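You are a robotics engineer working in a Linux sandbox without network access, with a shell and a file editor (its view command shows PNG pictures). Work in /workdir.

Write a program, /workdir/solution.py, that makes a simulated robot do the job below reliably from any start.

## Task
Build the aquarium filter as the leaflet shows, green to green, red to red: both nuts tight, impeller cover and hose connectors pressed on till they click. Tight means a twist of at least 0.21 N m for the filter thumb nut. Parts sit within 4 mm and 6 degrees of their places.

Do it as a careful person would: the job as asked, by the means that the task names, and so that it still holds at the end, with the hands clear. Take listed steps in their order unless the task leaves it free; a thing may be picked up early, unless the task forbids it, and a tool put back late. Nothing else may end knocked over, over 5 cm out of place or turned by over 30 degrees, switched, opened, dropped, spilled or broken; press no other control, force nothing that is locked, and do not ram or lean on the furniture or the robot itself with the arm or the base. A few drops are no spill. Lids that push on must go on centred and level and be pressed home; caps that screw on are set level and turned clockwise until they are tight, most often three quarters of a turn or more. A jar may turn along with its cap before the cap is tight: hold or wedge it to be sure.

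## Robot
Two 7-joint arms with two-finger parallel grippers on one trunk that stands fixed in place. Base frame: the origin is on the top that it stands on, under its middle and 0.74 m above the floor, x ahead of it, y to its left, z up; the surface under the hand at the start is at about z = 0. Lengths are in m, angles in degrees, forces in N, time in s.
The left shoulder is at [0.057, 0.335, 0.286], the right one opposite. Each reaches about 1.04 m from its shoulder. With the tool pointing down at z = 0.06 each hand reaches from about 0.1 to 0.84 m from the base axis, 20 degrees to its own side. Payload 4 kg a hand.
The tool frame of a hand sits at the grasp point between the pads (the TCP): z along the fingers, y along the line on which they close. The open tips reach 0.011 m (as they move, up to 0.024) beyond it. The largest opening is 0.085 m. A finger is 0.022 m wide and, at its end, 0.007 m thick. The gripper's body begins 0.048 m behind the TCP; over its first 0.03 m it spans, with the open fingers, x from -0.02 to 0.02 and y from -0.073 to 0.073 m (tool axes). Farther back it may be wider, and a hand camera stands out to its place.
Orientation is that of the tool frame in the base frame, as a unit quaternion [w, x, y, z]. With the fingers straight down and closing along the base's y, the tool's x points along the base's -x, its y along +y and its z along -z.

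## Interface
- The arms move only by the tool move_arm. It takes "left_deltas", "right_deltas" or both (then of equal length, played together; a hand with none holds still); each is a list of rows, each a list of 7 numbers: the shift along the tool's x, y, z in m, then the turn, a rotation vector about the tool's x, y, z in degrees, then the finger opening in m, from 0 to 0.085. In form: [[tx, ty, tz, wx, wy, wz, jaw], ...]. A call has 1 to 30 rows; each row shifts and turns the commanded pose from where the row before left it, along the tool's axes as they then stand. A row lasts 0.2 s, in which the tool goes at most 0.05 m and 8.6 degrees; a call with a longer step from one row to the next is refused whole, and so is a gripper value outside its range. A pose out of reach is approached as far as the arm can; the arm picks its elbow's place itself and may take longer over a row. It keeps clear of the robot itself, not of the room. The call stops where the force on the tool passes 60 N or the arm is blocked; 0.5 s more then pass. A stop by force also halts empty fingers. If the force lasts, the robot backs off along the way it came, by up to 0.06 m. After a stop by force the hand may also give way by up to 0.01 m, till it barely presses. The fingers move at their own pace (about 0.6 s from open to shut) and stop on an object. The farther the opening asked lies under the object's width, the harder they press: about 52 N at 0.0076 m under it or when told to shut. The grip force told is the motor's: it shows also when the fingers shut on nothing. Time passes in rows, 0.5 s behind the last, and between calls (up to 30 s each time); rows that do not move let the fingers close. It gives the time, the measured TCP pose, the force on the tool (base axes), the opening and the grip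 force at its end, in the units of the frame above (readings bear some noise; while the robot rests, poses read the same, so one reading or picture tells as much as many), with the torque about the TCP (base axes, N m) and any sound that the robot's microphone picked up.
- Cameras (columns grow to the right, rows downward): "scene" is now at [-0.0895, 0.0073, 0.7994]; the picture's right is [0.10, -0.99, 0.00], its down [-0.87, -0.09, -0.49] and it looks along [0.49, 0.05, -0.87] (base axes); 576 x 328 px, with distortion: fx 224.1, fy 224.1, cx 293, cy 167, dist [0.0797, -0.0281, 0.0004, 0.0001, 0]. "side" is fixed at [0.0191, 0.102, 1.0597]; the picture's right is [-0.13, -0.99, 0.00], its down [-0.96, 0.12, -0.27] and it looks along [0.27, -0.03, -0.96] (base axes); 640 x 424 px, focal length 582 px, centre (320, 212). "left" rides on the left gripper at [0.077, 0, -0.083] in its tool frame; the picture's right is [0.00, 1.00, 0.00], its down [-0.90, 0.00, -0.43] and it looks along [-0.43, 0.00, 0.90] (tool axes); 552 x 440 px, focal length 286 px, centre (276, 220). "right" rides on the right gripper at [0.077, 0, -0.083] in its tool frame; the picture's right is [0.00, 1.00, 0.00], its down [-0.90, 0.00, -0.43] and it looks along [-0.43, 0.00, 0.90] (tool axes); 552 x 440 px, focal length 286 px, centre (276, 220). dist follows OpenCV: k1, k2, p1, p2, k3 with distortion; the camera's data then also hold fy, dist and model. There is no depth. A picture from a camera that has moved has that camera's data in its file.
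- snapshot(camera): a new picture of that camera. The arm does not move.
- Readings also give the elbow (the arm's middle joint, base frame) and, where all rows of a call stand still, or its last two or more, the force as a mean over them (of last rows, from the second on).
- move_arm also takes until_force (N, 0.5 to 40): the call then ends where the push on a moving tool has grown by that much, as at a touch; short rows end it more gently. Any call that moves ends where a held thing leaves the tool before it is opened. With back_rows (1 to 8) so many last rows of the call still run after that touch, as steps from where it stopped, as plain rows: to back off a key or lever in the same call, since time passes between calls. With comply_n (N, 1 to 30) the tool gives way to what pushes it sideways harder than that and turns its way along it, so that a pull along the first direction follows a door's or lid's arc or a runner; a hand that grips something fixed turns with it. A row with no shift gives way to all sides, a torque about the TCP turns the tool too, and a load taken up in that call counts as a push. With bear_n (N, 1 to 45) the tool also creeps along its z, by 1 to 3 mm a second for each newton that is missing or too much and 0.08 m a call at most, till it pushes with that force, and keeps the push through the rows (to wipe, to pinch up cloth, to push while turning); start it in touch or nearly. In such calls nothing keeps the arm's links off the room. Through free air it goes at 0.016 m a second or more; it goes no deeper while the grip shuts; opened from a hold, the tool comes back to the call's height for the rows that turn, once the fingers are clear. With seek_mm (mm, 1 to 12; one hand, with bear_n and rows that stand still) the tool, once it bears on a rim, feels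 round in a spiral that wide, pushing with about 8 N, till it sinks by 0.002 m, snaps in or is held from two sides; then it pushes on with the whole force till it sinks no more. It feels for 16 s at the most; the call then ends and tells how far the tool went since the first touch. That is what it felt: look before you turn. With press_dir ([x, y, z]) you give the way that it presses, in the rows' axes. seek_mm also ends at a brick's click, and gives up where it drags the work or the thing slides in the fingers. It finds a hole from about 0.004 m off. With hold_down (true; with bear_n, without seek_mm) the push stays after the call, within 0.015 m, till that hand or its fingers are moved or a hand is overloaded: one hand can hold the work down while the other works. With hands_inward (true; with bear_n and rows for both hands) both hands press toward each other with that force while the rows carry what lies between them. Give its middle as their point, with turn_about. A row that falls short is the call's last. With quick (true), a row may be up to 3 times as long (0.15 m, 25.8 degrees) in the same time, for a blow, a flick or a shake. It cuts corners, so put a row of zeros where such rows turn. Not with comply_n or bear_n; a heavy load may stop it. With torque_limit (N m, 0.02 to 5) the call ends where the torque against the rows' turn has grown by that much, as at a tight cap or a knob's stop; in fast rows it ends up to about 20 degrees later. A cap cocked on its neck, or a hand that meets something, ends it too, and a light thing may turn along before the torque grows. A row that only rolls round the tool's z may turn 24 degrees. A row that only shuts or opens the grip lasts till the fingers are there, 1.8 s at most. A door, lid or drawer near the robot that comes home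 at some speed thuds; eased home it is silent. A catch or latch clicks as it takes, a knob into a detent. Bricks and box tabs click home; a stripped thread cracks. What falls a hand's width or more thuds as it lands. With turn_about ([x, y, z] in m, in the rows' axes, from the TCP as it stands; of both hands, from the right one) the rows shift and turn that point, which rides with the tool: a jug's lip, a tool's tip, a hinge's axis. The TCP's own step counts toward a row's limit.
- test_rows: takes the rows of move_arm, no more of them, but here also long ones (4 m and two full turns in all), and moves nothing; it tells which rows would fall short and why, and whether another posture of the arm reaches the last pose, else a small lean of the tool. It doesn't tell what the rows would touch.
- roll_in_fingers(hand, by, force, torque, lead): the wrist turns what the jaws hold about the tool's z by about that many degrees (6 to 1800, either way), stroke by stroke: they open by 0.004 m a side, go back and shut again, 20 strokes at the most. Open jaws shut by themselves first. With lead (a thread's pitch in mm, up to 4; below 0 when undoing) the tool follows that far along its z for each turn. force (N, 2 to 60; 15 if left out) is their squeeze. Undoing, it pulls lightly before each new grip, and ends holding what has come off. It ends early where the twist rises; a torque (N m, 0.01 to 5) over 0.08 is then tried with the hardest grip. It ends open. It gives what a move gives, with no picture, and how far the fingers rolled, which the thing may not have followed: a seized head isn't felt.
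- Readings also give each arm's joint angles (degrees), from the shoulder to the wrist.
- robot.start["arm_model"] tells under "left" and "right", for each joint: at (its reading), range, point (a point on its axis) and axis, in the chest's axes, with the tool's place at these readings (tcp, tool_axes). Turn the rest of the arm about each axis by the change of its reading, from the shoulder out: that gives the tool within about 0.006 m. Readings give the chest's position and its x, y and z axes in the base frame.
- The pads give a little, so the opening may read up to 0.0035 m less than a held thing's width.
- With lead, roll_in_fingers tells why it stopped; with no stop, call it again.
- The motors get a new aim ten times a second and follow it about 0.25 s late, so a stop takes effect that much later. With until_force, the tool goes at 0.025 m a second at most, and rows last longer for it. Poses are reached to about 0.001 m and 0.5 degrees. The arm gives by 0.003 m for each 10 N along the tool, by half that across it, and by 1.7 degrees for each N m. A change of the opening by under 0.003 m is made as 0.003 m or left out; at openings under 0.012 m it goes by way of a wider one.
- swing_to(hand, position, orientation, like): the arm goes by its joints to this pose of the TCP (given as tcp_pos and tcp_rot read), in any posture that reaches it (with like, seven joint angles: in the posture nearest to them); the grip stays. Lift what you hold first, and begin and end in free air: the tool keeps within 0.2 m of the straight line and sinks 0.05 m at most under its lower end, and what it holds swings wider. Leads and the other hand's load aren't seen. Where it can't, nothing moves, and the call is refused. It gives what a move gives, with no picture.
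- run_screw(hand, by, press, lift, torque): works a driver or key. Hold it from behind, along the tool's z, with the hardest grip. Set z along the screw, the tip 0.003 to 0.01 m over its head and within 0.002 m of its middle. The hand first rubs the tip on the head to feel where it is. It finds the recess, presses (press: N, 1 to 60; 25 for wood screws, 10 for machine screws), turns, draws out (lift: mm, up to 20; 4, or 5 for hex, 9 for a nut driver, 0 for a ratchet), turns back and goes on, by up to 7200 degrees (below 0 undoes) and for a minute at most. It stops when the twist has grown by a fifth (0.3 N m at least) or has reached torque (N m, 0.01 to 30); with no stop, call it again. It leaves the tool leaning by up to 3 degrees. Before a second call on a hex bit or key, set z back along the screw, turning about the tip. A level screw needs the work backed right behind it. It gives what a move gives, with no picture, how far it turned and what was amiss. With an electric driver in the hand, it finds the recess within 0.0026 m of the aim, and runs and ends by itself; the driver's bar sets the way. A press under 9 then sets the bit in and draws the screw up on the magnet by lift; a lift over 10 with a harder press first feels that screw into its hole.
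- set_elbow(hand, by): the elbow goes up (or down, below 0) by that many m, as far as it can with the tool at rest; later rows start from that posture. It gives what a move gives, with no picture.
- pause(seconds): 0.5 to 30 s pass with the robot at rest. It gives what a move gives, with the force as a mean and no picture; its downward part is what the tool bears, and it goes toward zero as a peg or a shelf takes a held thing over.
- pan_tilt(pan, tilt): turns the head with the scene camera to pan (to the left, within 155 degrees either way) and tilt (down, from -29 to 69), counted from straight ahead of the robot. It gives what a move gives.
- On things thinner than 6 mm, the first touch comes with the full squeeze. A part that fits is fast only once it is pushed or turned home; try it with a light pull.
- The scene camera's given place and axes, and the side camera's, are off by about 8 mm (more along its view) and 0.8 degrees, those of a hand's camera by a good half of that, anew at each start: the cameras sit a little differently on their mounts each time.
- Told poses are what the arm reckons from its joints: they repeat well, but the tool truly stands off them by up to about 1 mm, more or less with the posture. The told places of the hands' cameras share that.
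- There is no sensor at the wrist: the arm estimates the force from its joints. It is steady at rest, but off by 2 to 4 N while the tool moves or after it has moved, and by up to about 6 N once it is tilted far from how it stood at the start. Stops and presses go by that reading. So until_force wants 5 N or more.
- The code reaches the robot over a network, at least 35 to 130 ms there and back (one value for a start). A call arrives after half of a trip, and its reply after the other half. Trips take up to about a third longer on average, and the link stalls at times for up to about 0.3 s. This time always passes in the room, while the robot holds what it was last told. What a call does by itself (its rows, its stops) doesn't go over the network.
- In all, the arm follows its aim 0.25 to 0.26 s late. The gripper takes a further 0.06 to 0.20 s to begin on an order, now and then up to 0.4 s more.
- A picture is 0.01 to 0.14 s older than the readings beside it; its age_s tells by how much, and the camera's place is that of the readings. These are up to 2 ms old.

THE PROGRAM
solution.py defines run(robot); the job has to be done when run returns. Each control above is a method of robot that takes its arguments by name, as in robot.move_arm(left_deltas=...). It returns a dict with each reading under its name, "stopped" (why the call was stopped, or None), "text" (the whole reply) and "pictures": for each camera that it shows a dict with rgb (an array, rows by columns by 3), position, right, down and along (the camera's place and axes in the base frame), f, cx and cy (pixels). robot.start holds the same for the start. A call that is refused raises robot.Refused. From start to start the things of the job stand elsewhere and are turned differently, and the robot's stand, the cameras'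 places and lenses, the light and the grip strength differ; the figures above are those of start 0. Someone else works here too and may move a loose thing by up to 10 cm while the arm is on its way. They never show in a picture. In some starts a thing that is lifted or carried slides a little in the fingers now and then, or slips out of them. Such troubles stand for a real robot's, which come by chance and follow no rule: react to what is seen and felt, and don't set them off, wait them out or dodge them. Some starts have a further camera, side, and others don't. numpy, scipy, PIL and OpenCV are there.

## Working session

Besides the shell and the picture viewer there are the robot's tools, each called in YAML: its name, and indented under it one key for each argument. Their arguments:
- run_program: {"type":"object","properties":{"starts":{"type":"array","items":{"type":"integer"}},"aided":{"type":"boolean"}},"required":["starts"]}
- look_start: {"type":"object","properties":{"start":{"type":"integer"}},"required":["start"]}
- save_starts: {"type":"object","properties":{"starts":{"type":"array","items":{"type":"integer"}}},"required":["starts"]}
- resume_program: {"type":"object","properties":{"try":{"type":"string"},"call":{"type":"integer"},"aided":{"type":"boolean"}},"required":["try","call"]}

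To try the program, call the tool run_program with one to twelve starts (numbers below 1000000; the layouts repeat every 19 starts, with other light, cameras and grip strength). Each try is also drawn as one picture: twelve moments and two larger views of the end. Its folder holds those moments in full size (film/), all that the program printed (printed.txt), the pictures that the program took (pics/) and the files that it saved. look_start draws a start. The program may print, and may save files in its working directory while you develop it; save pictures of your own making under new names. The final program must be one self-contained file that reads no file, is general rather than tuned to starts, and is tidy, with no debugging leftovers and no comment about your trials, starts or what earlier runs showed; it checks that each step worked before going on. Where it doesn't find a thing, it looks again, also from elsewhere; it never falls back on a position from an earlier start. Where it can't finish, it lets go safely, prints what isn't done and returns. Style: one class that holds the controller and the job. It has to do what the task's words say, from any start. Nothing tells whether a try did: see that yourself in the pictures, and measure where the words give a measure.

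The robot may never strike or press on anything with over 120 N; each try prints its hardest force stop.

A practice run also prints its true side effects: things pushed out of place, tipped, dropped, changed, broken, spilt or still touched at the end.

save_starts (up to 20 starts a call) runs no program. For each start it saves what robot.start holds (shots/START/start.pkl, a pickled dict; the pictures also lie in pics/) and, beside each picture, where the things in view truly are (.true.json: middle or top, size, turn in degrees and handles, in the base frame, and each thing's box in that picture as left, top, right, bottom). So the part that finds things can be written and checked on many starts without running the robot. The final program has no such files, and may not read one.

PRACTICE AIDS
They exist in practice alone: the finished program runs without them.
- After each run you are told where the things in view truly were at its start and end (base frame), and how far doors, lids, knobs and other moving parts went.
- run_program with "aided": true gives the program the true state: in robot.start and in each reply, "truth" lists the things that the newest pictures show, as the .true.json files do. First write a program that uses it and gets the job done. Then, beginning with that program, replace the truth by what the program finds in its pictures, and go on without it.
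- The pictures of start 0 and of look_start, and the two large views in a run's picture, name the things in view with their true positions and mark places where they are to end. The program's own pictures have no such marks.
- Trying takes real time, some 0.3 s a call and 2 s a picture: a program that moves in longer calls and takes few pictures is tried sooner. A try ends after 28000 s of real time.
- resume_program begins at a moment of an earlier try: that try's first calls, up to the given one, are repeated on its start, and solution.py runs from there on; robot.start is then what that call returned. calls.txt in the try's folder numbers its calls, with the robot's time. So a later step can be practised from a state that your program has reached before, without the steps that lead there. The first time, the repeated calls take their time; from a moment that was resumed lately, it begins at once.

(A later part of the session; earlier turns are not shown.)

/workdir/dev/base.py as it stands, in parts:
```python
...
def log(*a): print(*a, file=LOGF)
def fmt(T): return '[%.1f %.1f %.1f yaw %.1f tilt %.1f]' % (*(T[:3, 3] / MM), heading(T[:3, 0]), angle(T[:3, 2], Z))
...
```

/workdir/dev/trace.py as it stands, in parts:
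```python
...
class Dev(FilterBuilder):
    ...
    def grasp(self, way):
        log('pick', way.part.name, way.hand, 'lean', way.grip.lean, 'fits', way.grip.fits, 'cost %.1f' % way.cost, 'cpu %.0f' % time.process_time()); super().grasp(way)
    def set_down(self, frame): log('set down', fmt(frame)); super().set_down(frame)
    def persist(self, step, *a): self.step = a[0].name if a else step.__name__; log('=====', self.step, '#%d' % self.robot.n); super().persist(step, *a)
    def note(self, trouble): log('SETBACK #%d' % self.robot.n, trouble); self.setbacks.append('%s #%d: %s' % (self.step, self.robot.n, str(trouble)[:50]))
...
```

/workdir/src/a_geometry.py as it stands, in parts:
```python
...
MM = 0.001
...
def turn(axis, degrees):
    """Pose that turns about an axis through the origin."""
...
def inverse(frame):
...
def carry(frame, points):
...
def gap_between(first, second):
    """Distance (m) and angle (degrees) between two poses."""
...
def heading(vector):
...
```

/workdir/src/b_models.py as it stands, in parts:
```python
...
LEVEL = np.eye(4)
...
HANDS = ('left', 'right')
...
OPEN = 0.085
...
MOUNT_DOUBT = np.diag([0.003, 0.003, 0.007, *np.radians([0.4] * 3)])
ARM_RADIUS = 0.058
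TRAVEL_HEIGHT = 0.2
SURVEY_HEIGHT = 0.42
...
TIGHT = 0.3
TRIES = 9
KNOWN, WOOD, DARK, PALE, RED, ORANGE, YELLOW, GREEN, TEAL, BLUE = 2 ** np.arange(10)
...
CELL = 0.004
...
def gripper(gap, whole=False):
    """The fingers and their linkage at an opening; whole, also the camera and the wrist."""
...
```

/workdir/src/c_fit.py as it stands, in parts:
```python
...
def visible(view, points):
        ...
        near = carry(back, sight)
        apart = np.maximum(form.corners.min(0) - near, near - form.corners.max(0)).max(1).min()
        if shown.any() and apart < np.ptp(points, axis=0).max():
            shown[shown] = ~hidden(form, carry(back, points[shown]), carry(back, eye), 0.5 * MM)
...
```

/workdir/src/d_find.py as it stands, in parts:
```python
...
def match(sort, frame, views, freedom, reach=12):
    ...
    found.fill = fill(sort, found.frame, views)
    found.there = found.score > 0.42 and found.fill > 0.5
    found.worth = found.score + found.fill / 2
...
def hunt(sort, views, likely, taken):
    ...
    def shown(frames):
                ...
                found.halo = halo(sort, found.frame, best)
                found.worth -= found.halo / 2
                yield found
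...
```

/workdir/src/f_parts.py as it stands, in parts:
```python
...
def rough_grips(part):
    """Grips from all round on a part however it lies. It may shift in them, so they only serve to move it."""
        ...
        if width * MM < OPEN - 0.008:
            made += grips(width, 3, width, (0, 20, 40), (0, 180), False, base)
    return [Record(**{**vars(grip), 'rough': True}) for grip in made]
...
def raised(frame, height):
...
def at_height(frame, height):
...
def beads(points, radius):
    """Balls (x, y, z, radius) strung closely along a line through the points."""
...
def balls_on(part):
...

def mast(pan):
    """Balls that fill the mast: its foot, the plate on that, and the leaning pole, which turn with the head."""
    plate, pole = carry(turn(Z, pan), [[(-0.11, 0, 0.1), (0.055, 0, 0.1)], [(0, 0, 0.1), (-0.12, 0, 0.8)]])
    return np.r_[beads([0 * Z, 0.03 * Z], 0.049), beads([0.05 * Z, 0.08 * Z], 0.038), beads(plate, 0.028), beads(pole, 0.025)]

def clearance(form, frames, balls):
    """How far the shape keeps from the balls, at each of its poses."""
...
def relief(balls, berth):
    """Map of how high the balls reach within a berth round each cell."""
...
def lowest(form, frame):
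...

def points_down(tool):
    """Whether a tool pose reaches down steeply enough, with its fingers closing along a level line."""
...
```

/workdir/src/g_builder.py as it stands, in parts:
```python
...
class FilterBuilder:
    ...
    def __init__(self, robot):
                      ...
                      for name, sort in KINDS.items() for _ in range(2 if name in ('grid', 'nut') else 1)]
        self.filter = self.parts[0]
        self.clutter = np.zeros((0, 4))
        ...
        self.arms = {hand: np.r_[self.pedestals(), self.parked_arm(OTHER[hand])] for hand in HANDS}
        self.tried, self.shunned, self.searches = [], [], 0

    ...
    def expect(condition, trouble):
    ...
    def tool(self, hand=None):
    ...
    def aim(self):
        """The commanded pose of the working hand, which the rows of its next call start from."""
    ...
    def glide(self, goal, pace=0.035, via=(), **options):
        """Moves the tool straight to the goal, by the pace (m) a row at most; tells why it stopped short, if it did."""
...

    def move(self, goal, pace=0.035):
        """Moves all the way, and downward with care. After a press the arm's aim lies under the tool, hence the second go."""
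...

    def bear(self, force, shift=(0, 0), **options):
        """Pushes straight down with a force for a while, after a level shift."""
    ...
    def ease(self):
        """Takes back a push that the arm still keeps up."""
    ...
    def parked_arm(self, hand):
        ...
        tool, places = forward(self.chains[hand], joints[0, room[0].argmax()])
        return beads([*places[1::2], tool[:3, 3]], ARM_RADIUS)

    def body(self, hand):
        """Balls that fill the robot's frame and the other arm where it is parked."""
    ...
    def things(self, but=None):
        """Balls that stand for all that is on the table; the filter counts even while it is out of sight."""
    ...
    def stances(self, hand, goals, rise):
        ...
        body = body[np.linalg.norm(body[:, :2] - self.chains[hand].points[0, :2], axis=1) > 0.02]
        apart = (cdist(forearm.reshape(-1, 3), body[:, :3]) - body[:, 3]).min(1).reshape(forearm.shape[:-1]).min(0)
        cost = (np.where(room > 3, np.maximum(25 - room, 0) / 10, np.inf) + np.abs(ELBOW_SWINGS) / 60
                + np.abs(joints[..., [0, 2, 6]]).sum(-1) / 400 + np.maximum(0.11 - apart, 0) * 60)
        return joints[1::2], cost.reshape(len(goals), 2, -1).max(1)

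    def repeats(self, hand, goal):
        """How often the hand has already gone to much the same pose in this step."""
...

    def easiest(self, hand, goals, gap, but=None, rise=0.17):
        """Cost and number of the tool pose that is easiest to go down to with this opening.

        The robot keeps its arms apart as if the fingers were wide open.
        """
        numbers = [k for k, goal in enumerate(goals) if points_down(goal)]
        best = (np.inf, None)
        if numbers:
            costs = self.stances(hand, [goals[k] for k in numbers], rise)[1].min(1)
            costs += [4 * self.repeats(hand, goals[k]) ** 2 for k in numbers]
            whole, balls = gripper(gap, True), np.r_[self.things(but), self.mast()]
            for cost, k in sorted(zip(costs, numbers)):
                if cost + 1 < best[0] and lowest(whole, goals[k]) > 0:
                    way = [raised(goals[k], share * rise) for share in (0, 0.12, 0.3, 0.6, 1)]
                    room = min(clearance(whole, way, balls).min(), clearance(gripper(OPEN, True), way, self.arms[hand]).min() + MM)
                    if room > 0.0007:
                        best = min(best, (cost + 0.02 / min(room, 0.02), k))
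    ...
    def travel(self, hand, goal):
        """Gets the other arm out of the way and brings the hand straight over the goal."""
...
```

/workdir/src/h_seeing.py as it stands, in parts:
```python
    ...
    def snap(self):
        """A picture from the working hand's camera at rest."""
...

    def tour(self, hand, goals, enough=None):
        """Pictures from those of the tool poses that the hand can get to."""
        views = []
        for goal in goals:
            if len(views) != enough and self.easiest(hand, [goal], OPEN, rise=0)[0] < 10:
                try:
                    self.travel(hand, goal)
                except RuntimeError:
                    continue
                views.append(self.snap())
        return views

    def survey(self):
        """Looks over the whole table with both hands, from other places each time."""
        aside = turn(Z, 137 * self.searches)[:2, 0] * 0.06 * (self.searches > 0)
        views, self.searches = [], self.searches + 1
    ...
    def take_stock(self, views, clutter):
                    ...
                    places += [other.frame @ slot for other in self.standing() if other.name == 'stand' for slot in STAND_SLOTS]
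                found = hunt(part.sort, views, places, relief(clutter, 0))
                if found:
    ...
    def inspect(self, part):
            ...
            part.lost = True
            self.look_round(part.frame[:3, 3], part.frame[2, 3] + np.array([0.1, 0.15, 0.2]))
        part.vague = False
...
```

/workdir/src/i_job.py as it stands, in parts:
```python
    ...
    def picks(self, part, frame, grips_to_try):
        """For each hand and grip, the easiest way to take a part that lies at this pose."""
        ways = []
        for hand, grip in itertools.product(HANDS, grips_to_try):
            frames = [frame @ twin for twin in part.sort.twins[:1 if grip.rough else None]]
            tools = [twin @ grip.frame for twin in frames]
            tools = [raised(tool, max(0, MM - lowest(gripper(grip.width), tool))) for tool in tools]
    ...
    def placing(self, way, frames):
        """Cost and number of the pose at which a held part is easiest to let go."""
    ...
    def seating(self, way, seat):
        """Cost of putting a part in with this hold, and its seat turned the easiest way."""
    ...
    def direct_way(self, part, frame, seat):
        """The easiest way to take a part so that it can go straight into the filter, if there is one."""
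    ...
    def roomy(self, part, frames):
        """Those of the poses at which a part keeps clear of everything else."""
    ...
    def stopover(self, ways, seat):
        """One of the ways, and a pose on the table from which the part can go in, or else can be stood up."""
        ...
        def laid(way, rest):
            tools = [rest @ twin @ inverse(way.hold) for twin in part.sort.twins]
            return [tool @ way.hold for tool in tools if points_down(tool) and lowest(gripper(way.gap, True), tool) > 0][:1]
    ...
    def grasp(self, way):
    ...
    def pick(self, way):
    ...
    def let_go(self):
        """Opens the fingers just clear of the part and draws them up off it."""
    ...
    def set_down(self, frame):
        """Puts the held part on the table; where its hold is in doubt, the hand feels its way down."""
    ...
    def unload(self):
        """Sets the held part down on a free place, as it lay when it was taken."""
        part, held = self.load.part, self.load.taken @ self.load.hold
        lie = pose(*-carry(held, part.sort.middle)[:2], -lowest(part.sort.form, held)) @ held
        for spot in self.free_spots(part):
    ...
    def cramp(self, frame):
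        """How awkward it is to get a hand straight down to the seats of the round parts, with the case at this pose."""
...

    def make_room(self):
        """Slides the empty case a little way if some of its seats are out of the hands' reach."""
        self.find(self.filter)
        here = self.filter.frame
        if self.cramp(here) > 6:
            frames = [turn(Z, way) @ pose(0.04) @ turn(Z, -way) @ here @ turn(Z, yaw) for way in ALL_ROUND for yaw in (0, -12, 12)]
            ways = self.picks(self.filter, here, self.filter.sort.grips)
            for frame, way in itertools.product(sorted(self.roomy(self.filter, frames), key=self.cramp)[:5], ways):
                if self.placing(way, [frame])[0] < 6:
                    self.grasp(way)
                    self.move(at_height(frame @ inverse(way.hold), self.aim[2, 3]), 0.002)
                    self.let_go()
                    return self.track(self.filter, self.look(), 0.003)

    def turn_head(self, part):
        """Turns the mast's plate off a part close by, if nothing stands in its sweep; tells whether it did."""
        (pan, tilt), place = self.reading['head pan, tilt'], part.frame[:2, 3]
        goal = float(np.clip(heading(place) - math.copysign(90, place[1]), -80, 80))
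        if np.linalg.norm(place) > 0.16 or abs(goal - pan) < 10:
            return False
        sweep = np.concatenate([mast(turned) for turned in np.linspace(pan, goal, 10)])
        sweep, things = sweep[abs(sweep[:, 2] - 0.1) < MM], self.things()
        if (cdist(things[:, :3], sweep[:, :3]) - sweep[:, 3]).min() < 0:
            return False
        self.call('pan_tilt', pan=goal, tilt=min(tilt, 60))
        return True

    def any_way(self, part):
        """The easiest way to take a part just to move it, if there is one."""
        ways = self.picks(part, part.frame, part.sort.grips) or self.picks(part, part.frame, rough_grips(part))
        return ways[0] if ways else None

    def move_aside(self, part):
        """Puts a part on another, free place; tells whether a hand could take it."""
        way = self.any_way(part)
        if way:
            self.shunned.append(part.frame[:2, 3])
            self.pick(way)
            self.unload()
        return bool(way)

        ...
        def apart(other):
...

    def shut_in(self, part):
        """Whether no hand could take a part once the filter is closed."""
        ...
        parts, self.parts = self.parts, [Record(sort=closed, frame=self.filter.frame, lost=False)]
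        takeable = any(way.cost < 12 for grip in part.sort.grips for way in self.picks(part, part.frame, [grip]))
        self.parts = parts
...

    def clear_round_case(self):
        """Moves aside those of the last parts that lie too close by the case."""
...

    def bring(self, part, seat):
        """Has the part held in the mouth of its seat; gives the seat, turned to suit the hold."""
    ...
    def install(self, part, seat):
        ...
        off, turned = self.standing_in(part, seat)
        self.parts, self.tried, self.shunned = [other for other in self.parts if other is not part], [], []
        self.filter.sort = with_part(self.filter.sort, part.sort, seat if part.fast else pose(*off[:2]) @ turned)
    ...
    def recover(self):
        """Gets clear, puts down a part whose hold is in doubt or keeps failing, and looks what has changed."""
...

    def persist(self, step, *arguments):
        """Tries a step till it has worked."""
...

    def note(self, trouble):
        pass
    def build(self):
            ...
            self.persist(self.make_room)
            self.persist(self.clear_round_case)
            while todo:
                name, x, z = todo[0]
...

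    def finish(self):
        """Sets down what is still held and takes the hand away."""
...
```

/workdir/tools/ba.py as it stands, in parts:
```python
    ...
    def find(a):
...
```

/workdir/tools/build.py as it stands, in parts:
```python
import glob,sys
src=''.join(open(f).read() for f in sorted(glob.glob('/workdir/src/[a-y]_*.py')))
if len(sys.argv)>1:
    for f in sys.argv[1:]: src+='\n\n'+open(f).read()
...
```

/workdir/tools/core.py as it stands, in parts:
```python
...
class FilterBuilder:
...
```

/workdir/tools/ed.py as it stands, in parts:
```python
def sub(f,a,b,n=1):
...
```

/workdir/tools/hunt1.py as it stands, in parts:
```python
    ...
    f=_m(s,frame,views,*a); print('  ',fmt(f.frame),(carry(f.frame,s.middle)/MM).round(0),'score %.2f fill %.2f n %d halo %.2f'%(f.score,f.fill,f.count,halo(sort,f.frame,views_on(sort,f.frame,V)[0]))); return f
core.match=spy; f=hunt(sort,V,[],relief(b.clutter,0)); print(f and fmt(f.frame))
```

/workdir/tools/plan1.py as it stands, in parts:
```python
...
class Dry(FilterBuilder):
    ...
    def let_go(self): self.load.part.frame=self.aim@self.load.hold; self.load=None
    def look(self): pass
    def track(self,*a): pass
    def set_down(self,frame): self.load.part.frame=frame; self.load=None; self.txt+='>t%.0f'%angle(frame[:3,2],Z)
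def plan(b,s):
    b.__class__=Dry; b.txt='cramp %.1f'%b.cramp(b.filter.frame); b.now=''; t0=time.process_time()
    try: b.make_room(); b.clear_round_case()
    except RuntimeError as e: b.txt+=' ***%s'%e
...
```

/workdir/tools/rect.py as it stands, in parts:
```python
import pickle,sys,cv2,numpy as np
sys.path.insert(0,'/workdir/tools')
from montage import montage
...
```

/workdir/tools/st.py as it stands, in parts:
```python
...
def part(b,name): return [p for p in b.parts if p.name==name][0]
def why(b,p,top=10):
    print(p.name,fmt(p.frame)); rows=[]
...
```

View /workdir/view/a.png

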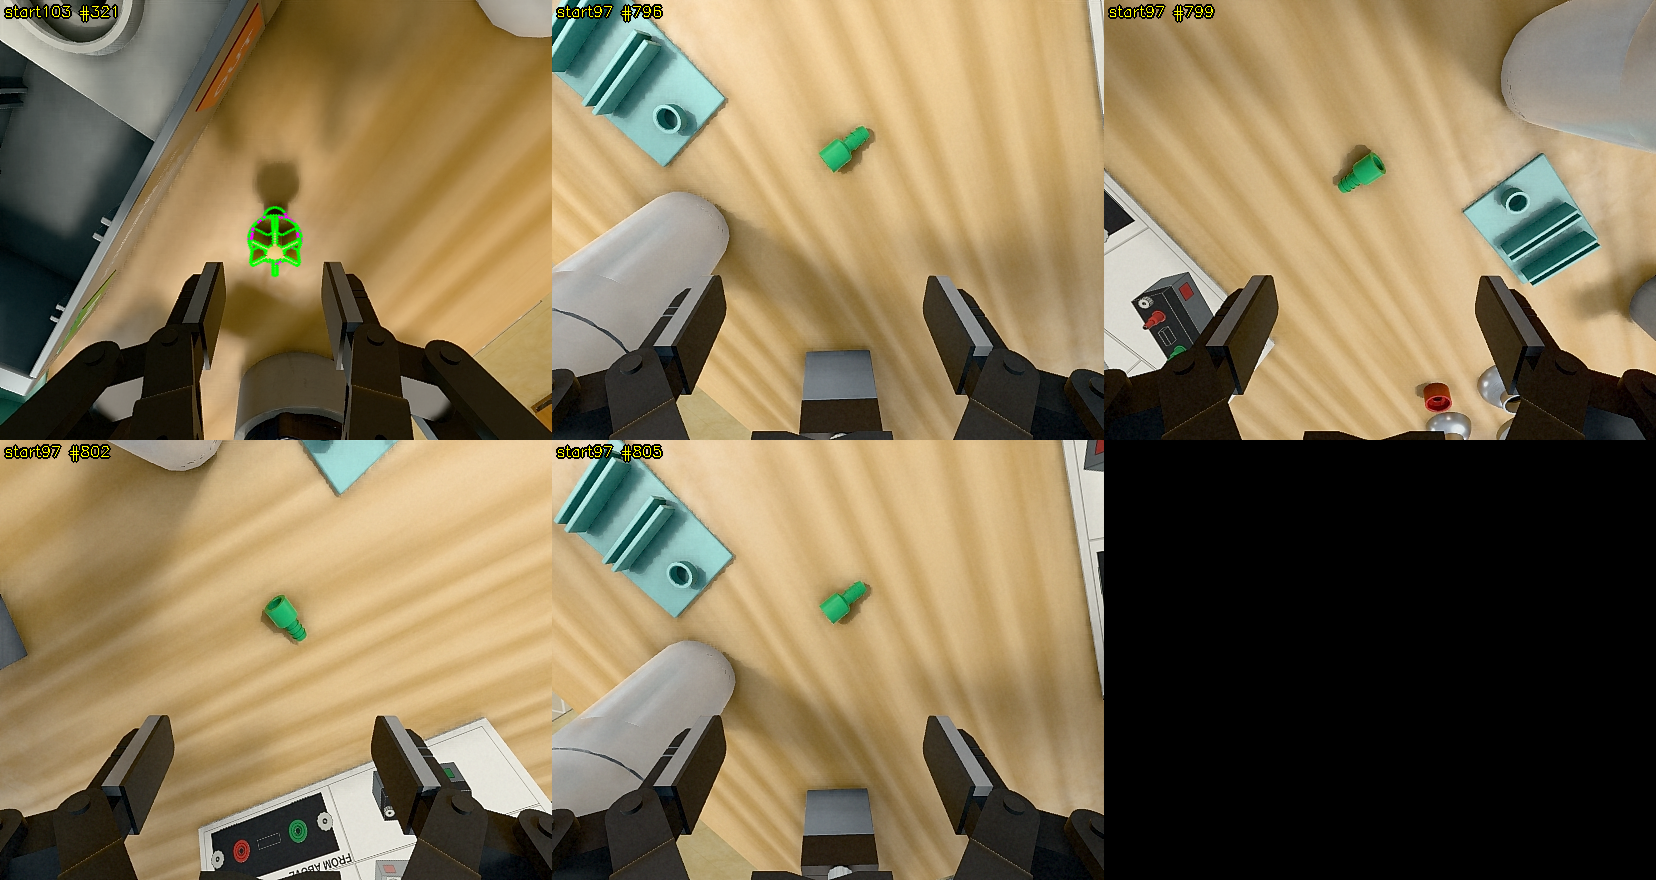

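```bash
cd /workdir && cat > /tmp/e1.py <<'EOF'
import sys; sys.path.insert(0,'/workdir/tools')
from ed import *
sub('src/d_find.py','found.worth -= found.halo / 2','found.worth -= found.halo / 2 + 4 / (found.count + 1)')
sub('src/d_find.py','found.there = found.score > 0.42 and found.fill > 0.5','found.there = found.score > 0.42 and found.fill > (0.25 if found.score > 0.68 and found.count > 50 else 0.5)')
sub('src/h_seeing.py','relief(clutter, 0)','relief(clutter, CELL)')
sub('tools/hunt1.py','relief(b.clutter,0)','relief(b.clutter,CELL)')
between('src/h_seeing.py','    def tour(','    def survey','''    def tour(self, hand, goals, enough=None):
        """Pictures from those of the tool poses that the hand can get to."""
        views = []
        for goal in goals:
            if len(views) != enough and self.easiest(hand, [goal], OPEN, rise=max(0, TRAVEL_HEIGHT - goal[2, 3]))[0] < 10:
                try:
                    self.travel(hand, goal)
                    if goal[2, 3] < TRAVEL_HEIGHT and not self.held:
                        self.move(goal)
                except RuntimeError:
                    continue
                views.append(self.snap())
        return views

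''')
sub('src/h_seeing.py','part.frame[2, 3] + np.array([0.1, 0.15, 0.2]))','part.frame[2, 3] + np.array([0.12, 0.21]))')
sub('src/f_parts.py','beads([0 * Z, 0.03 * Z], 0.049), beads([0.05 * Z, 0.08 * Z], 0.038)','beads([0 * Z, 0.04 * Z], 0.058), beads([0.05 * Z, 0.08 * Z], 0.04)')
sub('src/g_builder.py','''        return beads([*places[1::2], tool[:3, 3]], ARM_RADIUS)''','''        return np.r_[beads([*places[1::2], tool[:3, 3]], ARM_RADIUS), [[*places[1], SHOULDER_RADIUS]]]''')
sub('src/b_models.py','ARM_RADIUS = 0.058','ARM_RADIUS, SHOULDER_RADIUS = 0.058, 0.07')
sub('src/g_builder.py','self.tried, self.shunned, self.searches = [], [], 0','self.tried, self.barred, self.shunned, self.searches = [], [], [], 0')
between('src/g_builder.py','    def move(self','    def bear(','''    def arrive(self, goal):
        """Checks that the hand got to the goal. Where it falls short, it does not go again."""
        if gap_between(goal, self.tool())[0] > 0.004:
            self.barred += self.tried[-1:]
            raise RuntimeError('the hand fell short')

    def move(self, goal, pace=0.035):
        """Moves all the way, and downward with care. After a press the arm's aim lies under the tool, hence the second go."""
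        guard = {'until_force': 12} if goal[2, 3] < self.aim[2, 3] - 0.005 else {}
        for _ in range(2):
            stopped = self.glide(goal, pace, **guard)
            self.expect(not stopped, stopped)
            if gap_between(goal, self.tool())[0] < 0.004:
                break
        self.arrive(goal)

    def feel(self, goal, pace, force):
        """Moves till the push has grown by the force; tells whether it met something."""
        stopped = self.glide(goal, pace, until_force=force)
        self.expect('left the tool' not in str(stopped), stopped)
        if not stopped:
            self.arrive(goal)
        return bool(stopped)

''')
between('src/g_builder.py','    def repeats(','    def easiest(','')
sub('src/g_builder.py','if points_down(goal)]\n        best','if points_down(goal) and not repeats(self.barred, hand, goal)]\n        best')
sub('src/g_builder.py','self.repeats(hand, goals[k])','repeats(self.tried, hand, goals[k])')
sub('src/g_builder.py','''        """Cost and number of the tool pose that is easiest to go down to with this opening.

        The robot keeps its arms apart as if the fingers were wide open.
        """''','''        """Cost and number of the tool pose that is easiest to go down to with this opening."""''')
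sub('src/g_builder.py','np.r_[self.things(but), self.mast()]\n            for cost','np.r_[self.things(but), self.body(hand)]\n            for cost')
sub('src/g_builder.py','''                    way = [raised(goals[k], share * rise) for share in (0, 0.12, 0.3, 0.6, 1)]
                    room = min(clearance(whole, way, balls).min(), clearance(gripper(OPEN, True), way, self.arms[hand]).min() + MM)
''','''                    room = clearance(whole, [raised(goals[k], share * rise) for share in (0, 0.12, 0.3, 0.6, 1)], balls).min()
''')
sub('src/f_parts.py','''def points_down(tool):''','''def repeats(visits, hand, goal):
    """How many of the visits brought this hand to much the same pose."""
    return sum(other == hand and np.less(gap_between(goal, earlier), (0.03, 25)).all() for other, earlier in visits)


def points_down(tool):''')
sub('src/i_job.py','''        ways = []
        for hand, grip in itertools.product(HANDS, grips_to_try):
            frames = [frame @ twin for twin in part.sort.twins[:1 if grip.rough else None]]
            tools = [twin @ grip.frame for twin in frames]''','''        ways, level = [], turn(Z, heading(frame[2])) if part.sort.round and abs(frame[2, 2]) < 0.9 else LEVEL
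        for hand, grip in itertools.product(HANDS, grips_to_try):
            frames = [frame @ twin for twin in part.sort.twins]
            tools = [frame @ grip.frame] if grip.rough else [twin @ level @ grip.frame for twin in frames]''')
sub('src/i_job.py','''            tools = [rest @ twin @ inverse(way.hold) for twin in part.sort.twins]''','''            level = turn(Z, 90 - heading(way.hold[1])) if part.sort.round else LEVEL
            tools = [rest @ twin @ level @ inverse(way.hold) for twin in part.sort.twins]''')
sub('src/i_job.py','-lowest(part.sort.form, held)) @ held','-carry(held, part.sort.skin)[:, 2].min()) @ held')
sub('src/i_job.py','self.parts, self.tried, self.shunned = [other for other in self.parts if other is not part], [], []','self.parts = [other for other in self.parts if other is not part]\n        self.tried, self.barred, self.shunned = [], [], []')
EOF
python3 /tmp/e1.py; cd tools; export OMP_NUM_THREADS=1; (timeout 520 python3 plan1.py 21 23 27 > /tmp/pa.txt 2>&1 &) ; timeout 520 python3 plan1.py 30 32 28 > /tmp/pb.txt 2>&1; sleep 4; cat /tmp/pa.txt /tmp/pb.txt
```

```text
21 cramp 2.8 2.8 1s|impel r0 2.5+8.0|cover r45 1.1>t0 r0 3.5+3.5|grid r15 3.8+2.3|grid r15 4.5+2.3|carbo r0 2.1+2.7|blue  r0 1.7+2.2|black r0 1.2+2.2|lid r0 1.6+1.6|nut r0 1.3+3.9|nut r0 1.2+2.3|red c r120 1.3>t101 r60 1.3>t0 r0 1.2+2.1|green r120 3.1>t101 l60 2.0>t0 r0 4.0+1.4 total 9s
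23 cramp 1.2 1.2 1s|impel r90 7.1>t76 r55 2.8>t0 r0 1.3+8.5|cover l20 2.0>t0 l0 1.4+2.5|grid r0 1.8+3.1|grid r0 1.3+2.4|carbo l0 1.8+2.2|blue  l0 1.7+2.1|black l0 1.2+2.1|lid l0 2.1+1.6|nut r0 3.2+3.9|nut l0 4.1+2.2|red c r60 1.6>t0 r0 2.6+2.3|green r80 1.1>t101 r60 2.1>t0 r0 2.1+1.3 total 10s
27 cramp inf case:r20 1.5 1.2 4s|impel l0 1.7+6.8|cover r55 3.5>t0 l0 1.9+2.5|grid l15 3.0+2.4|grid r0 1.7+3.4|carbo l0 1.7+2.3|blue  l0 1.3+2.2|black l15 3.9+2.2|lid l15 3.5+1.6|nut l20 1.5>t0 l0 1.6+2.3|nut l0 4.7+2.2|red c r60 1.6>t0 r0 2.6+3.2|green r40 2.6>t0 r0 3.4+1.9 total 12s
30 cramp 1.2 1.2 2s|impel pan70 l0 7.1>t0 l0 3.6+6.8 9s|cover l20 1.2>t0 r0 3.9+4.0|grid r0 1.3+2.8|grid r15 2.7+3.1|carbo l0 3.0+2.2|blue  r0 1.7+2.3|black l0 1.7+2.5|lid l0 1.4+1.5|nut l0 3.0+2.3|nut l0 1.9+2.7|red c l15 2.2>t101 r60 1.8>t0 l0 1.9+1.3|green r40 2.5>t0 l0 1.9+1.3 total 17s
Traceback (most recent call last):
  File "/workdir/tools/plan1.py", line 48, in <module>
    for s in map(int,sys.argv[1:]): plan(cached(s,'FRESH' in os.environ),s)
                                    ~~~~^^^^^^^^^^^^^^^^^^^^^^^^^^^^^^^^^^^
  File "/workdir/tools/plan1.py", line 42, in plan
    try: b.fetch(part,seat); b.txt+='+%.1f'%b.seating(b.load,seat)[0]
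         ~~~~~~~^^^^^^^^^^^
  File "/workdir/tools/core.py", line 1712, in fetch
    self.find(part)
    ~~~~~~~~~^^^^^^
  File "/workdir/tools/core.py", line 1322, in find
    self.inspect(part)
    ~~~~~~~~~~~~^^^^^^
  File "/workdir/tools/core.py", line 1317, in inspect
    self.look_round(part.frame[:3, 3], part.frame[2, 3] + np.array([0.12, 0.21]))
    ~~~~~~~~~~~~~~~^^^^^^^^^^^^^^^^^^^^^^^^^^^^^^^^^^^^^^^^^^^^^^^^^^^^^^^^^^^^^^
  File "/workdir/tools/core.py", line 1309, in look_round
    views += [self.overview(self.develop(view)) for view in self.tour(hand, goals, 4 - len(views))]
                                                            ~~~~~~~~~^^^^^^^^^^^^^^^^^^^^^^^^^^^^^
  File "/workdir/tools/core.py", line 1260, in tour
    views.append(self.snap())
                 ~~~~~~~~~^^
  File "/workdir/tools/core.py", line 1203, in snap
    picture = self.robot.snapshot(camera=self.hand)['pictures'][self.hand]
              ^^^^^^^^^^^^^^^^^^^
AttributeError: 'types.SimpleNamespace' object has no attribute 'snapshot'
```

```bash
cd /workdir/tools && python3 - <<'EOF'
import sys; sys.path.insert(0,'/workdir/tools')
from ed import *
between('tools/st.py','def why(',None,'''def why(b,p,top=10,grips=None):
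    print(p.name,fmt(p.frame)); rows=[]
    for grip in grips or p.sort.grips:
        for k,t in enumerate([p.frame@t@grip.frame for t in p.sort.twins[:1 if grip.rough else None]]):
            if not points_down(t): continue
            t2=raised(t,max(0,MM-lowest(gripper(grip.width),t))); whole=gripper(min(OPEN,grip.width+.008),True)
            if lowest(whole,t2)<0: continue
            fr=[raised(t2,h) for h in (0,.02,.05,.1,.17)]; P=min((clearance(whole,fr,balls_on(q)).min(),q.name) for q in b.standing(p)); C=clearance(whole,fr,b.clutter).min()
            for h in HANDS:
                c=b.stances(h,[t2],0.17)[1].min(); c0=b.stances(h,[t2],0.08)[1].min()
                r=dict(parts=P,clutter=(C,''),body0=(clearance(whole,fr[:3],b.body(h)).min(),''),body=(clearance(whole,fr,b.body(h)).min(),''))
                rows.append((min(r['parts'][0],r['clutter'][0],r['body0'][0])-(0.02 if c0>20 else 0),h[0],grip.lean,'w%.0f'%(grip.width/MM),'toolz',t2[:3,2].round(2),'x',t2[:3,0].round(1),'cost %.1f %.1f'%(c0,c),{a:(round(x/MM),n) if n else round(x/MM) for a,(x,n) in r.items()}))
    for r in sorted(rows,key=lambda r:-r[0])[:top]: print('  ',*r[1:])
''')
sub('tools/plan1.py','    def look(self): pass','    def look(self): pass\n    def inspect(self,part): pass')
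EOF
cat > /tmp/t1.py <<'EOF'
import sys; sys.path.insert(0,'/workdir/tools')
from st import *
import plan1
b=plan1.cached(32); p=part(b,'green connector'); why(b,p,5); why(b,p,10,rough_grips(p))
EOF
sed -i 's/grips(width, 3, width, (0, 20, 40), (0, 180), False, base)/grips(width, 3, width, (0, 15, 30, 45, 60), (0, 180), False, base)/' ../src/f_parts.py; python3 /tmp/t1.py
```

```text
green connector [157.4 -308.8 15.8 yaw 149.4 tilt 101.0]
   l 0 w48 toolz [-0.16  0.1  -0.98] x [ 0.5  0.9 -0. ] cost 2.3 inf {'parts': (-8, 'case'), 'clutter': 40, 'body0': 8, 'body': -8}
   l 0 w48 toolz [-0.16  0.1  -0.98] x [-0.5 -0.9  0. ] cost 2.1 inf {'parts': (-8, 'case'), 'clutter': 40, 'body0': 8, 'body': -8}
   l 100 w24 toolz [-0.02  0.01 -1.  ] x [ 0.9 -0.5 -0. ] cost 3.8 3.8 {'parts': (19, 'red connector'), 'clutter': 40, 'body0': -11, 'body': -20}
   l 15 w48 toolz [-0.29 -0.13 -0.95] x [-0.4 -0.9  0.3] cost 0.3 0.3 {'parts': (-14, 'case'), 'clutter': 40, 'body0': 20, 'body': 8}
   l 15 w48 toolz [-0.29 -0.13 -0.95] x [ 0.4  0.9 -0.3] cost 0.5 0.5 {'parts': (-14, 'case'), 'clutter': 40, 'body0': 20, 'body': 8}
green connector [157.4 -308.8 15.8 yaw 149.4 tilt 101.0]
   l 15 w50 toolz [-0.22 -0.13 -0.97] x [ 0.8  0.5 -0.3] cost 0.4 0.4 {'parts': (1, 'case'), 'clutter': 40, 'body0': 32, 'body': 15}
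   l 15 w40 toolz [-0.26  0.   -0.97] x [ 1.  -0.  -0.3] cost 0.7 1.9 {'parts': (-1, 'case'), 'clutter': 40, 'body0': 40, 'body': 26}
   l 30 w40 toolz [-0.5   0.   -0.87] x [-0.9 -0.   0.5] cost 2.0 inf {'parts': (-1, 'case'), 'clutter': 40, 'body0': 15, 'body': 0}
   r 30 w40 toolz [-0.5   0.   -0.87] x [-0.9 -0.   0.5] cost 2.4 2.6 {'parts': (-1, 'case'), 'clutter': 40, 'body0': 15, 'body': 15}
   l 30 w50 toolz [-0.   -0.5  -0.87] x [-0.  -0.9  0.5] cost 0.4 0.4 {'parts': (-2, 'case'), 'clutter': 40, 'body0': -1, 'body': -11}
   l 30 w50 toolz [-0.   -0.5  -0.87] x [ 0.   0.9 -0.5] cost 0.6 0.8 {'parts': (-2, 'case'), 'clutter': 40, 'body0': -1, 'body': -11}
   l 15 w47 toolz [-0.25 -0.07 -0.97] x [ 0.9  0.2 -0.3] cost 0.4 0.8 {'parts': (-2, 'case'), 'clutter': 40, 'body0': 40, 'body': 24}
   l 30 w47 toolz [-0.48 -0.13 -0.87] x [-0.8 -0.2  0.5] cost 0.4 0.8 {'parts': (-3, 'case'), 'clutter': 40, 'body0': 13, 'body': -3}
   r 30 w47 toolz [-0.48 -0.13 -0.87] x [-0.8 -0.2  0.5] cost 2.6 2.6 {'parts': (-3, 'case'), 'clutter': 40, 'body0': 13, 'body': 13}
   r 30 w30 toolz [-0.48  0.13 -0.87] x [-0.8  0.2  0.5] cost 2.5 2.5 {'parts': (-3, 'case'), 'clutter': 40, 'body0': 14, 'body': 14}
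```

```bash
cd /workdir && cat > /tmp/e1.py <<'EOF'
import sys; sys.path.insert(0,'/workdir/tools')
from ed import *
between('src/i_job.py','    def make_room(','    def turn_head(','''    def slide_case(self, rank):
        """Slides the case, while its wall can be gripped, to a pose close by that ranks lower; tells whether it did."""
        if sum(part.name == 'grid' for part in self.parts) < 2:
            return False
        frames = [pose(*turn(Z, way)[:2, 0] * shift) @ self.home @ turn(Z, yaw)
                  for way in ALL_ROUND for shift in (0.015, 0.04) for yaw in (0, -12, 12)]
        frames = [frame for frame in self.roomy(self.filter, frames) if rank(frame) < rank(self.filter.frame) - 0.005]
        ways = self.picks(self.filter, self.filter.frame, self.filter.sort.grips)
        for frame, way in itertools.product(sorted(frames, key=rank)[:8], ways):
            if self.placing(way, [frame])[0] < 6 and self.cramp(frame) < 6:
                self.grasp(way)
                self.move(at_height(frame @ inverse(way.hold), self.aim[2, 3]), 0.002)
                self.let_go()
                self.track(self.filter, self.look(), 0.003)
                return True
        return False

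''')
between('src/i_job.py','    def any_way(','    def shut_in(','''    def any_way(self, part, limit):
        """The easiest way to take a part just to move it, if there is one that costs less than the limit."""
        ways = self.picks(part, part.frame, part.sort.grips)
        if not ways or ways[0].cost > AWKWARD:
            ways += self.picks(part, part.frame, rough_grips(part))
        return min((way for way in ways if way.cost < limit), key=lambda way: way.cost, default=None)

    def move_aside(self, part, limit=np.inf):
        """Puts a part on another, free place; tells whether a hand could take it."""
        way = self.any_way(part, limit)
        if way:
            self.shunned.append(part.frame[:2, 3])
            self.pick(way)
            self.unload()
        return bool(way)

    def blockers(self, part):
        """The fewest of a part's nearest neighbours that have to go before a hand can take it with ease."""
        parts = self.parts
        near = sorted((other for other in self.standing(part) if other.name not in ('case', 'stand', 'grid')),
                      key=lambda other: apart(other, part))[:3]
        for group in [*([other] for other in near), near]:
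            self.parts = [other for other in parts if all(other is not gone for gone in group)]
            way, self.parts = self.any_way(part, AWKWARD), parts
            if way:
                return group
        return []

    def make_way(self, part):
        """Frees a part that its grips hardly get at: from the mast's plate, by a rough grip, or from what stands by it."""
        def nearness(frame):
            return -min(0.09, apart(Record(sort=self.filter.sort, frame=frame), part))

        freed = (self.turn_head(part) or self.move_aside(part, AWKWARD) or any(map(self.move_aside, self.blockers(part)))
                 or self.slide_case(nearness) or self.move_aside(part))
        part.vague |= not freed
        self.expect(freed, f'no hand can take the {part.name}')

''')
sub('src/i_job.py','any(way.cost < 12 for grip','any(way.cost < AWKWARD for grip')
between('src/i_job.py','    def clear_round_case(','    def bring(','''    def make_room(self):
        """Brings all seats of the case within the hands' reach, and the last parts away from close by it."""
        self.find(self.filter)
        if self.home is None:
            self.home = self.filter.frame
        if self.cramp(self.filter.frame) > 6:
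            self.slide_case(self.cramp)
        for part in [part for part in self.parts if part.name in ('nut', 'red connector', 'green connector')]:
            for _ in range(4):
                if self.load:
                    self.unload()
                self.find(part)
                if not self.shut_in(part):
                    break
                self.make_way(part)

    def fetch(self, part, seat):
        """Gets the part into a hand so that it can go in, by way of the table if need be; gives its turned seat."""
        for _ in range(7):
            self.find(self.filter)
            if self.load:
                turned = self.seating(self.load, seat)[1]
                if turned is not None:
                    return turned
                self.set_down(self.stopover([self.load], seat)[1])
            self.find(part)
            way = self.direct_way(part, part.frame, seat)
            if way and (way.cost < 2 * AWKWARD or part.name == 'grid'):
                self.pick(way)
                continue
            ways = self.picks(part, part.frame, part.sort.grips)
            if ways and ways[0].cost < 2 * AWKWARD:
                way, frame = self.stopover(ways, seat)
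                self.pick(way)
                self.set_down(frame)
            else:
                self.make_way(part)
        raise RuntimeError(f'the {part.name} cannot be taken so that it goes in')

''')
sub('src/i_job.py','            self.persist(self.clear_round_case)\n','')
sub('src/g_builder.py','self.filter = self.parts[0]','self.filter, self.home = self.parts[0], None')
sub('src/b_models.py','TRIES = 9','AWKWARD = 12\nTRIES = 9')
sub('src/f_parts.py','def mast(pan):','''def apart(part, other):
    return cdist(balls_on(part), balls_on(other)).min()


def mast(pan):''')
sub('src/g_builder.py','''        apart = (cdist(forearm''','''        spare = (cdist(forearm'''); sub('src/g_builder.py','0.11 - apart','0.11 - spare')
sub('src/c_fit.py','        apart = np.maximum','        off = np.maximum'); sub('src/c_fit.py','and apart < np','and off < np')
sub('tools/plan1.py','b.make_room(); b.clear_round_case()','b.make_room()')
EOF
python3 /tmp/e1.py; cd tools; export OMP_NUM_THREADS=1; (timeout 520 python3 plan1.py 27 21 > /tmp/pa.txt 2>&1 &) ; timeout 520 python3 plan1.py 30 32 > /tmp/pb.txt 2>&1; sleep 2; cat /tmp/pa.txt /tmp/pb.txt
```

```text
27 cramp inf case:r20 1.5 1.2 16s|impel l0 1.7+6.8|cover r55 3.5>t0 l0 1.9+2.5|grid l15 3.0+2.4|grid r0 1.7+3.4|carbo l0 1.7+2.3|blue  l0 1.3+2.2|black l15 3.9+2.2|lid l15 3.5+1.6|nut l20 1.5>t0 l0 1.6+2.3|nut l0 4.7+2.2|red c r60 1.6>t0 r0 2.6+3.2|green r40 2.6>t0 r0 3.4+1.9 total 23s
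21 cramp 2.8 2.8 1s|impel r0 2.5+8.0|cover r45 1.1>t0 r0 3.5+3.5|grid r15 3.8+2.3|grid r15 4.5+2.3|carbo r0 2.1+2.7|blue  r0 1.7+2.2|black r0 1.2+2.2|lid r0 1.6+1.6|nut r0 1.3+3.9|nut r0 1.2+2.3|red c r120 1.3>t101 r60 1.3>t0 r0 1.2+2.1|green r120 3.1>t101 l60 2.0>t0 r0 4.0+1.4 total 8s
30 cramp 1.2 1.2 1s|impel pan70 l0 7.1>t0 l0 3.6+6.8 12s|cover l20 1.2>t0 r0 3.9+4.0|grid r0 1.3+2.8|grid r15 2.7+3.1|carbo l0 3.0+2.2|blue  r0 1.7+2.3|black l0 1.7+2.5|lid l0 1.4+1.5|nut l0 3.0+2.3|nut l0 1.9+2.7|red c l15 2.2>t101 r60 1.8>t0 l0 1.9+1.3|green r40 2.5>t0 l0 1.9+1.3 total 19s
32 cramp 3.4 case:r20 1.7 green:l15 5.9>t101 2.9 39s|impel r0 1.9+8.7|cover r45 1.4>t0 r0 2.8+4.3|grid l0 1.7+2.6|grid l0 1.2+2.2|carbo l0 1.3+3.7|blue  l0 3.0+2.1|black l0 1.3+2.1|lid r0 2.3+2.9|nut r0 1.2+3.5|nut r0 3.2+3.2|red c r60 6.2>t101 r60 1.2>t0 r0 2.8+2.6|green l0 1.8>t101 l60 1.3>t0 l0 1.2+1.5 total 45s
```

```bash
cd /workdir && cat > /tmp/e1.py <<'EOF'
import sys; sys.path.insert(0,'/workdir/tools')
from ed import *
sub('src/i_job.py','''        """Slides the case, while its wall can be gripped, to a pose close by that ranks lower; tells whether it did."""
        if sum(''','''        """Slides the case a little way, once and while it is empty, to a pose that ranks lower; tells whether it did."""
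        if self.slid or sum(''')
sub('src/i_job.py','@ self.home @','@ self.filter.frame @')
sub('src/i_job.py','''self.aim[2, 3]), 0.002)
                self.let_go()''','''self.aim[2, 3]), 0.002)
                self.slid = True
                self.let_go()''')
sub('src/i_job.py','''        if self.home is None:
            self.home = self.filter.frame
''','')
sub('src/g_builder.py','self.filter, self.home = self.parts[0], None','self.filter, self.slid, self.setback = self.parts[0], False, None')
between('src/i_job.py','    def persist(','    def note(','''    def persist(self, step, *arguments, tries=TRIES):
        """Tries a step till it has worked; tells whether it did."""
        for _ in range(tries):
            try:
                if self.setback:
                    self.recover()
                step(*arguments)
            except (RuntimeError, self.robot.Refused) as trouble:
                self.setback = trouble
            else:
                self.setback = None
                return True
        return False

''')
between('src/i_job.py','    def note(','    def finish(','''    def get_ready(self):
        for self.hand in HANDS:
            self.glide(at_height(self.aim, SURVEY_HEIGHT))
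        self.survey()

    def build(self):
        todo = list(LEAFLET)
        if self.persist(self.get_ready):
            self.persist(self.make_room, tries=4)
            for name, x, z in LEAFLET:
                part = min((part for part in self.parts if part.name == name), key=lambda part: part.lost)
                if not self.persist(self.install, part, pose(x * MM, 0, z * MM)):
                    break
                todo.pop(0)
        if todo:
            print(f'Stopped: {self.setback}. Not fitted: {", ".join(name for name, _, _ in todo)}.')
        self.finish()

''')
sub('dev/trace.py',"def persist(self, step, *a): self.step = a[0].name if a else step.__name__; log('=====', self.step, '#%d' % self.robot.n); super().persist(step, *a)","""def persist(self, step, *a, **k): self.step = a[0].name if a else step.__name__; log('=====', self.step, '#%d' % self.robot.n); return super().persist(step, *a, **k)
    def __setattr__(self, k, v):
        if k == 'setback' and v: self.note(v)
        super().__setattr__(k, v)""")
sub('dev/trace.py',"'fits', way.grip.fits,","'rough' if way.grip.rough else 'fits' if way.grip.fits else 'w%.0f' % (way.grip.width / MM),")
EOF
python3 /tmp/e1.py; python3 tools/build.py dev/base.py dev/trace.py
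```

```text
1978 lines
```

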